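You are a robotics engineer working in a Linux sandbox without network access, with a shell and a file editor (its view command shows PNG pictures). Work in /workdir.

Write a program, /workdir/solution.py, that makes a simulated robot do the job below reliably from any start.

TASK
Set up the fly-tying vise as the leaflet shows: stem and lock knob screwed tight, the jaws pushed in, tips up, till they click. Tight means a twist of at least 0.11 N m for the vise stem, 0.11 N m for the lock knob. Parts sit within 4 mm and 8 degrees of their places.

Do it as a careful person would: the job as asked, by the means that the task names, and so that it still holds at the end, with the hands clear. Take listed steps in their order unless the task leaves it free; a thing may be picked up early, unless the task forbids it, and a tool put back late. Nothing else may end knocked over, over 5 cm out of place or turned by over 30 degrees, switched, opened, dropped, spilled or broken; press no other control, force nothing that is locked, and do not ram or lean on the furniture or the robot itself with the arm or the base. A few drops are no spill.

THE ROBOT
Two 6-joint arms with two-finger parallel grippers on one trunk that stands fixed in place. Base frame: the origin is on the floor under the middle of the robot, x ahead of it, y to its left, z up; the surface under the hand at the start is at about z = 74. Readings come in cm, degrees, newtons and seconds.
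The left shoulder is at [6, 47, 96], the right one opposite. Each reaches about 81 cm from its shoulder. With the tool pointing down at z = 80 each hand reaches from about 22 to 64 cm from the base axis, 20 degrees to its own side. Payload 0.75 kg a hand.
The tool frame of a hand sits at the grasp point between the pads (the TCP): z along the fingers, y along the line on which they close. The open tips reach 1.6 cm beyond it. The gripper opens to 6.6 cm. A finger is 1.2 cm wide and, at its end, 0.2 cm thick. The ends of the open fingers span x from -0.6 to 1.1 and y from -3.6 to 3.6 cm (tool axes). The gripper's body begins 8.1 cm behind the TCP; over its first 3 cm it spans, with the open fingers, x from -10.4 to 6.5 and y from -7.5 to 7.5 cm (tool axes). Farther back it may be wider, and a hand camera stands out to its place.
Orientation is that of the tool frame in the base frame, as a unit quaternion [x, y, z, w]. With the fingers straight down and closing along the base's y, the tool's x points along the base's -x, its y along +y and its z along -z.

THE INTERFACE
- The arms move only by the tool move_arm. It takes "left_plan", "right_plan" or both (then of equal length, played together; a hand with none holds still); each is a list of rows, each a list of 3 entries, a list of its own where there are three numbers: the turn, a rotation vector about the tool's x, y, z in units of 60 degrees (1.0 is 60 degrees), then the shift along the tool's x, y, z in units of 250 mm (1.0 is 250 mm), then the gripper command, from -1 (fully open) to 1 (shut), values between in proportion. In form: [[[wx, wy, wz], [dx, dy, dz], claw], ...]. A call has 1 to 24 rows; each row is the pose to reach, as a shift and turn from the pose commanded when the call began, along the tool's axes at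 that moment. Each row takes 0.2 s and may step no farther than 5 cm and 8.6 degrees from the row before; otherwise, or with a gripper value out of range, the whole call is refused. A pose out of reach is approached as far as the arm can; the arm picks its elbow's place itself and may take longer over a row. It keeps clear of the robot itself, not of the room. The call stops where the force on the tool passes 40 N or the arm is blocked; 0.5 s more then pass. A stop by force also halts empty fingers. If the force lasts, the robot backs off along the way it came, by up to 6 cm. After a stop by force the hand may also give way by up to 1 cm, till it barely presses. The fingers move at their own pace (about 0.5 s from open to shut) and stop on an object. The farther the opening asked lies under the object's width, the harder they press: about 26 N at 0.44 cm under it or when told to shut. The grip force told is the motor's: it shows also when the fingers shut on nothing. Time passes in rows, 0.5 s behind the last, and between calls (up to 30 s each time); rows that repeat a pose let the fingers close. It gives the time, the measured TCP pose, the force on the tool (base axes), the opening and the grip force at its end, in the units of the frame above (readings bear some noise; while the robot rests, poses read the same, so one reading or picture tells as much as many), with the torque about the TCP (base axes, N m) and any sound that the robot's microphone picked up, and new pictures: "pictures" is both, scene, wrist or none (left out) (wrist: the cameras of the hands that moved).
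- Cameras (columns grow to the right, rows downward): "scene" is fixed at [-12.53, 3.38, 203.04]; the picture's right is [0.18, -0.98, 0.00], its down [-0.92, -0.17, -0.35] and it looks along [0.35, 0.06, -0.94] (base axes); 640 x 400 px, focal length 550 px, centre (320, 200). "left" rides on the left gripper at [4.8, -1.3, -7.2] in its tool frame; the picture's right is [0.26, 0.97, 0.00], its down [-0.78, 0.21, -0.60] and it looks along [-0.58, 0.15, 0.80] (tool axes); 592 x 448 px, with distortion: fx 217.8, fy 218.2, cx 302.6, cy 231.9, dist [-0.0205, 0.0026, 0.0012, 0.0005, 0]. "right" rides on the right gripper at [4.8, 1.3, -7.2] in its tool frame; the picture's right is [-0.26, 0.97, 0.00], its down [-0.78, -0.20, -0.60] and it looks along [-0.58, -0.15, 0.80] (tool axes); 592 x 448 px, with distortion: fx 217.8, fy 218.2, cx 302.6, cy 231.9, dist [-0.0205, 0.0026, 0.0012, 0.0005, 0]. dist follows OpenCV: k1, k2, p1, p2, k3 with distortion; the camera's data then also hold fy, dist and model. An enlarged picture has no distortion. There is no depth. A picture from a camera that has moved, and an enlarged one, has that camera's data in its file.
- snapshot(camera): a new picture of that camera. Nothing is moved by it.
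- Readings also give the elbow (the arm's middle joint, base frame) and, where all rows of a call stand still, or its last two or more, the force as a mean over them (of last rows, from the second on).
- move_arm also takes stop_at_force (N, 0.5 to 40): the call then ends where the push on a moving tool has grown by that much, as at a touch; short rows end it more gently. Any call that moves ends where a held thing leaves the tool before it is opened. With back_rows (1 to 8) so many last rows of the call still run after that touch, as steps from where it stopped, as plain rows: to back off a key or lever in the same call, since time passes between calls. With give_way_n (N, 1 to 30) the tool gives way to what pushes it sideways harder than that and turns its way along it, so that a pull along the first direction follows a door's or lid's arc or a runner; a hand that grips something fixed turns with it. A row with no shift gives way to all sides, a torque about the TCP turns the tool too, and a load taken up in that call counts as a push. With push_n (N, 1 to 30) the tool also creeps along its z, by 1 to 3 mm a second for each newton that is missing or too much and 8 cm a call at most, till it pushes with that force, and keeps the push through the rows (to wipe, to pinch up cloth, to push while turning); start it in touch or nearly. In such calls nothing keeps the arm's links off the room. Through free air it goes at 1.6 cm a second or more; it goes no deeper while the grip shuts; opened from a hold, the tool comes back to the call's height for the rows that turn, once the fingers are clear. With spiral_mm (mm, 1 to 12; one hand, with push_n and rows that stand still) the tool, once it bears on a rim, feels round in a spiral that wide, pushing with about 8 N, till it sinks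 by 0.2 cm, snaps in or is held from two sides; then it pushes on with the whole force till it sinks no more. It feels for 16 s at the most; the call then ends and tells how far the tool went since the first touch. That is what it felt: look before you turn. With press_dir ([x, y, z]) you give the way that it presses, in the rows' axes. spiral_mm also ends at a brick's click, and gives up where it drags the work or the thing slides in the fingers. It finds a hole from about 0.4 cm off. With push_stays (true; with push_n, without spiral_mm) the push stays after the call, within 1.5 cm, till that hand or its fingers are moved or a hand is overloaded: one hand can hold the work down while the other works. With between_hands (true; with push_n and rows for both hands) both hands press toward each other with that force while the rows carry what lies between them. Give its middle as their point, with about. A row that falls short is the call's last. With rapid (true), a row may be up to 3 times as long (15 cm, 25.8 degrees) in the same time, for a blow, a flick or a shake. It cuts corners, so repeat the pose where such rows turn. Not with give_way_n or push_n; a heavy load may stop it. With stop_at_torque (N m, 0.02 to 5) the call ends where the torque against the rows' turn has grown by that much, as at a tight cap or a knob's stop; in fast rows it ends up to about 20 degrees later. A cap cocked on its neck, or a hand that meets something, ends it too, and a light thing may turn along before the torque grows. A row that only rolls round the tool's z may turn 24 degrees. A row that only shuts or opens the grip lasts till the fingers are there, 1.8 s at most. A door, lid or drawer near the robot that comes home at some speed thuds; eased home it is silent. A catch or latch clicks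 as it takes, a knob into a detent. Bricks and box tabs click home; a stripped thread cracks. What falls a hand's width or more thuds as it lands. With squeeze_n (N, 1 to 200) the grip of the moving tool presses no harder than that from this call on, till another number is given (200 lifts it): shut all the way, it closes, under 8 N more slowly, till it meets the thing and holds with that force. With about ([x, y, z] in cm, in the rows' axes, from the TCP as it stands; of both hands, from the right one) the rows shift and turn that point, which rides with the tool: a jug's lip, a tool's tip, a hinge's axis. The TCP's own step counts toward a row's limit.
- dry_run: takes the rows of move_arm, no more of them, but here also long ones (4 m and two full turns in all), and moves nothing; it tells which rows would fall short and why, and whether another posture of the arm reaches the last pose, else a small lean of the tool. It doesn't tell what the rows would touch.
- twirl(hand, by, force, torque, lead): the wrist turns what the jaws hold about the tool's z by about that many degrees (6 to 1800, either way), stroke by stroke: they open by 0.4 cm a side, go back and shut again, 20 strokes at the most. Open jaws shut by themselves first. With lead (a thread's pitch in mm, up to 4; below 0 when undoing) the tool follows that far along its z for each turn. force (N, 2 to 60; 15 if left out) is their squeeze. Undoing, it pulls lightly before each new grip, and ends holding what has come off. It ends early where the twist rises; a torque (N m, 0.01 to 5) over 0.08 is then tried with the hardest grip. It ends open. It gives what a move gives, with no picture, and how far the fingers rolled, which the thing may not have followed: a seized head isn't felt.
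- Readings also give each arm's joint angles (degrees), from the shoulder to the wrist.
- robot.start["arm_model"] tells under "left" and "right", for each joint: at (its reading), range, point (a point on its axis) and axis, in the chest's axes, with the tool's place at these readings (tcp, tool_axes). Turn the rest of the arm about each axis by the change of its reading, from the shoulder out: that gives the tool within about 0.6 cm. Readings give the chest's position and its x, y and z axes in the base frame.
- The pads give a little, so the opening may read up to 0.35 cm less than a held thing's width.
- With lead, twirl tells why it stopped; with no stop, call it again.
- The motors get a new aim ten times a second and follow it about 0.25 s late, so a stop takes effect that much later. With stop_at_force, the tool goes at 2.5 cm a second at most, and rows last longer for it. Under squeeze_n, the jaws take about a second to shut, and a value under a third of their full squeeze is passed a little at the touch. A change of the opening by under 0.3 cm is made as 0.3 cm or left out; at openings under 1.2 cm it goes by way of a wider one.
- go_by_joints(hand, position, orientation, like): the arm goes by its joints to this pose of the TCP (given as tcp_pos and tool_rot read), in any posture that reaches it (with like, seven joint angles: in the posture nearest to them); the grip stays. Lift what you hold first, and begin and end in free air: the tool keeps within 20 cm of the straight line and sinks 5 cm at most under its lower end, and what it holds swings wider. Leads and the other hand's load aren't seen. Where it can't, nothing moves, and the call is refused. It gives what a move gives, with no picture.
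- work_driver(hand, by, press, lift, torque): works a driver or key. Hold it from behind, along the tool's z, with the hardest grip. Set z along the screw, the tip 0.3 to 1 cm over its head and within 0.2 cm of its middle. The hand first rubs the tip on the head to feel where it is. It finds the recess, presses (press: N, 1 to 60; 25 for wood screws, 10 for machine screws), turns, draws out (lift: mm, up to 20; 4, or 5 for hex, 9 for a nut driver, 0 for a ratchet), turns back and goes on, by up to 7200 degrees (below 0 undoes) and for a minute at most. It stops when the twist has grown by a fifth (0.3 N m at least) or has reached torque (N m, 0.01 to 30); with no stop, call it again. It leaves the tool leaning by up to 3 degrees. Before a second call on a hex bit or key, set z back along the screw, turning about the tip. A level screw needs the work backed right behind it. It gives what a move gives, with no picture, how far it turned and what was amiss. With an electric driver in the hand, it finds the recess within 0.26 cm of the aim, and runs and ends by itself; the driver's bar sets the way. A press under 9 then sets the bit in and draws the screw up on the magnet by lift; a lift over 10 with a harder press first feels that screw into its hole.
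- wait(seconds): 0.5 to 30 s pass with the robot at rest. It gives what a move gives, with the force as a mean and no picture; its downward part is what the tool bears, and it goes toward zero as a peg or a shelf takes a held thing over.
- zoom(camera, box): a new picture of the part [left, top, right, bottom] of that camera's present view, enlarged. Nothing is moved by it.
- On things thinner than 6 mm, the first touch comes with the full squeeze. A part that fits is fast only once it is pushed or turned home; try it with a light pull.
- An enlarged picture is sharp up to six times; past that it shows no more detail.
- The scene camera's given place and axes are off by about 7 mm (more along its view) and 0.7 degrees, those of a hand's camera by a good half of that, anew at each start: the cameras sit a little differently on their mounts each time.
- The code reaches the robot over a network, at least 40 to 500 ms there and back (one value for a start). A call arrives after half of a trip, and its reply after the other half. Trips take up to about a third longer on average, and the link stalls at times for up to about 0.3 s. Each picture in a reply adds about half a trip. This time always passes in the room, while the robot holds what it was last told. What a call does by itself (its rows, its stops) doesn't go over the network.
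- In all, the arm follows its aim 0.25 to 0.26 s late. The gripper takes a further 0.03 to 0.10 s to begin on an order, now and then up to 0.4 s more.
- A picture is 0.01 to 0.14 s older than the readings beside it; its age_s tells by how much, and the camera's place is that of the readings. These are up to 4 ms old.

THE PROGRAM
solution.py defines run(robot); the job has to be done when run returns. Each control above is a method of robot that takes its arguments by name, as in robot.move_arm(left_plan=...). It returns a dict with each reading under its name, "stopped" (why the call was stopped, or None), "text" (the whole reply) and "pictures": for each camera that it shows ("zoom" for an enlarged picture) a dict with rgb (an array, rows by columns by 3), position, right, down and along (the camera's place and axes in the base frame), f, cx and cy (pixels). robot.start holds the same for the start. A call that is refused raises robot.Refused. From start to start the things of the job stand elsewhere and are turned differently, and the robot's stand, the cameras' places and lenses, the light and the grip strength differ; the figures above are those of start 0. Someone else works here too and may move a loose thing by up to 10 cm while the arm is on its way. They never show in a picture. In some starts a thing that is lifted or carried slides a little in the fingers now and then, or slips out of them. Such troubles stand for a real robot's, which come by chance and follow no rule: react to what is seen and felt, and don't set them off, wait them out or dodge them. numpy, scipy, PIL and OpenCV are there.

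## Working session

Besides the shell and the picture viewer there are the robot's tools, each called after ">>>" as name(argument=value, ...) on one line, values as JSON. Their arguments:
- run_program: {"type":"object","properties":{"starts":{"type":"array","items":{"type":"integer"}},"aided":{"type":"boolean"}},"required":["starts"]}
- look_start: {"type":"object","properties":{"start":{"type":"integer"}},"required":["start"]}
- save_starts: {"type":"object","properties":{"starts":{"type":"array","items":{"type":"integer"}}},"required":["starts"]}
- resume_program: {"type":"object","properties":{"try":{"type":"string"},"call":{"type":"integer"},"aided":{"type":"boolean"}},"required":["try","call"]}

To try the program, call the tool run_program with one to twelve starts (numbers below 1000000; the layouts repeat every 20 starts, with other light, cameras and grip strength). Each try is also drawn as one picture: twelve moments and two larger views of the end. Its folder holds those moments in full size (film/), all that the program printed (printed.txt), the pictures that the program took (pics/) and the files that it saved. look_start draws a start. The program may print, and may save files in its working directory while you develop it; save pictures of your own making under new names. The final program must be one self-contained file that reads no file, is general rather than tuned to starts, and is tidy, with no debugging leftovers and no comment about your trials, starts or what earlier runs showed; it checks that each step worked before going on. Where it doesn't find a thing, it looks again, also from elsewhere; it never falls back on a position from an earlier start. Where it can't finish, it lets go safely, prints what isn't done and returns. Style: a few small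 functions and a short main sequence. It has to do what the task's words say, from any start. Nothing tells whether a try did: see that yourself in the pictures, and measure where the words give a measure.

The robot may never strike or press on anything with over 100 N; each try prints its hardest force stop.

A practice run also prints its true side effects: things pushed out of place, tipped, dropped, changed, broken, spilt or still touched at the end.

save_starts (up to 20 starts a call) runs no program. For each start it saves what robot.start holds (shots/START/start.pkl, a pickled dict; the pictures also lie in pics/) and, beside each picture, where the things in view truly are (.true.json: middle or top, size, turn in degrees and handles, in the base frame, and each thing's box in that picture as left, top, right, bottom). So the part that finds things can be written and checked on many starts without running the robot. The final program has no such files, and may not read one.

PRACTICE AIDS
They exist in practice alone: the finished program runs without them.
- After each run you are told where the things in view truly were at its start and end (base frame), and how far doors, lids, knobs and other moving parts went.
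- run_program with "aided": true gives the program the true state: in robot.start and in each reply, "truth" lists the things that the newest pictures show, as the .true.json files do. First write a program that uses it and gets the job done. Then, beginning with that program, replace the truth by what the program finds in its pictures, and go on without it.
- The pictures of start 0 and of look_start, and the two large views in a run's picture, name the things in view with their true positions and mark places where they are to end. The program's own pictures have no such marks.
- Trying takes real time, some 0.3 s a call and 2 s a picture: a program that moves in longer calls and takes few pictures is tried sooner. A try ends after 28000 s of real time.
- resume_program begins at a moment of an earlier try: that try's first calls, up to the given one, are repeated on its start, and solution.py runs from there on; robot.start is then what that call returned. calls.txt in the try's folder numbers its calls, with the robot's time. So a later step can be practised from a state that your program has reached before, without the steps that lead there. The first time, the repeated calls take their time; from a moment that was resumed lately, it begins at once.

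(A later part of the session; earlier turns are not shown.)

View /tmp/jaws052.png

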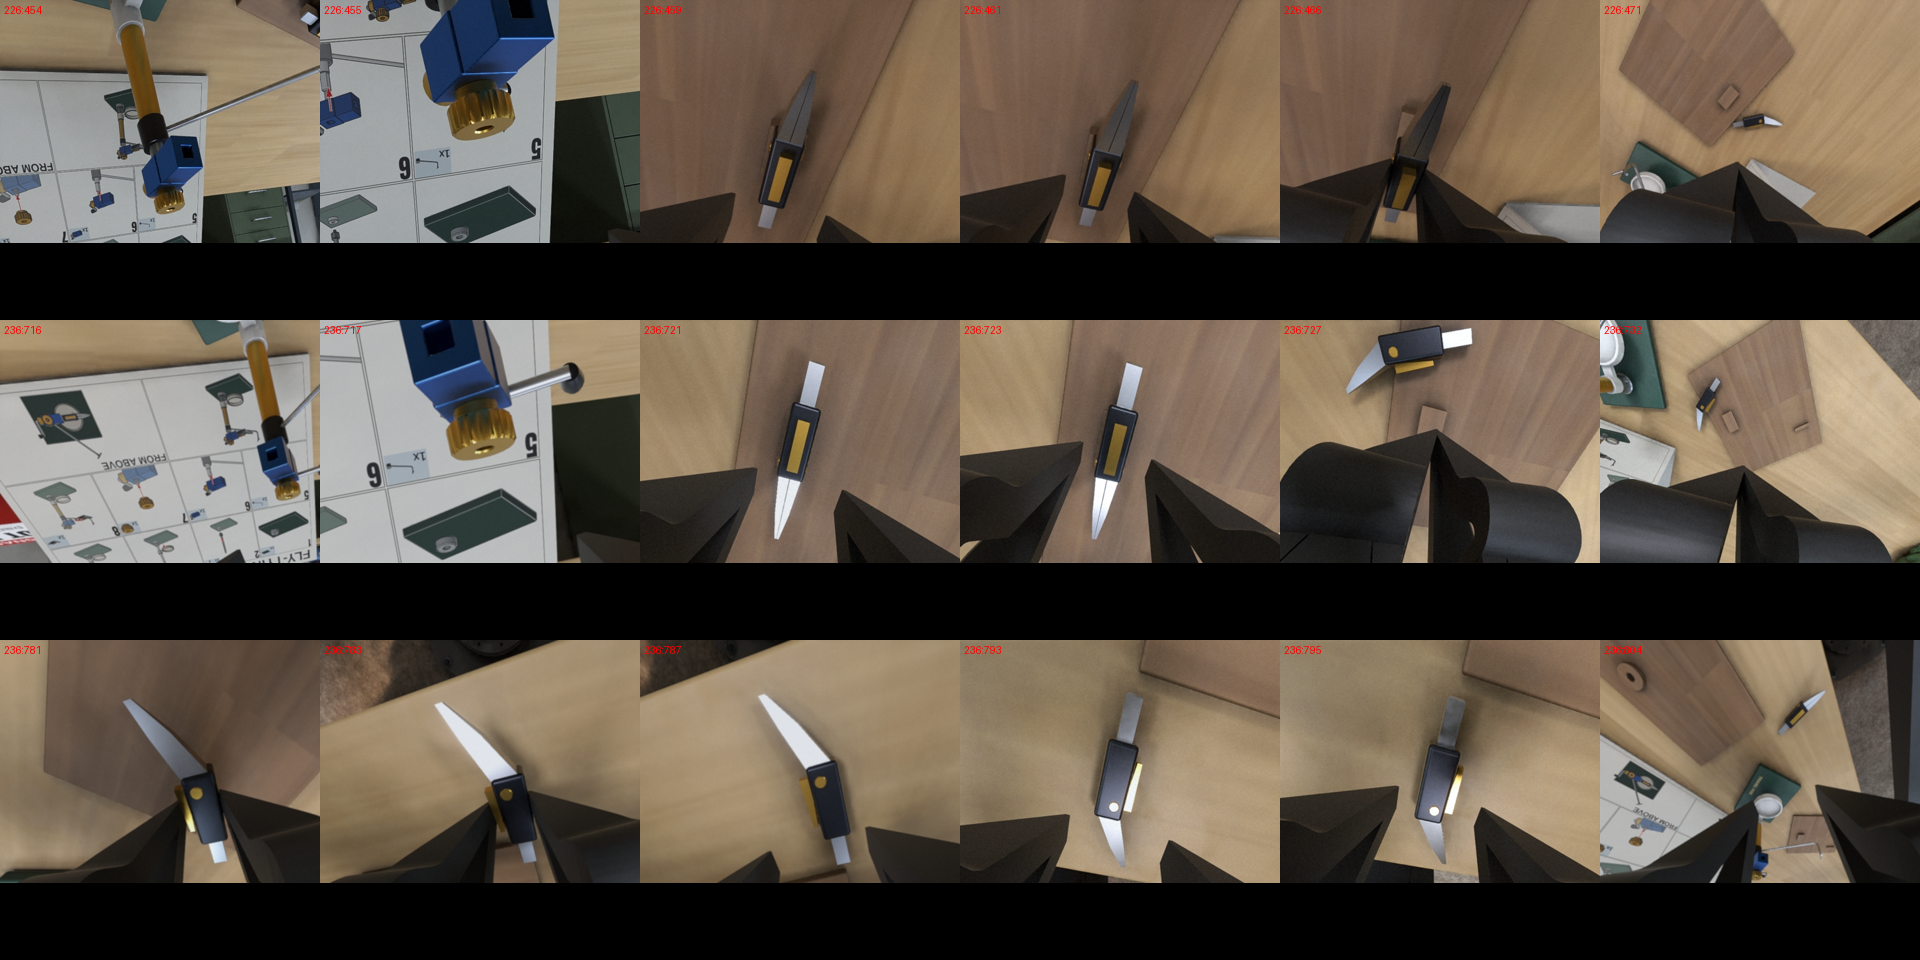

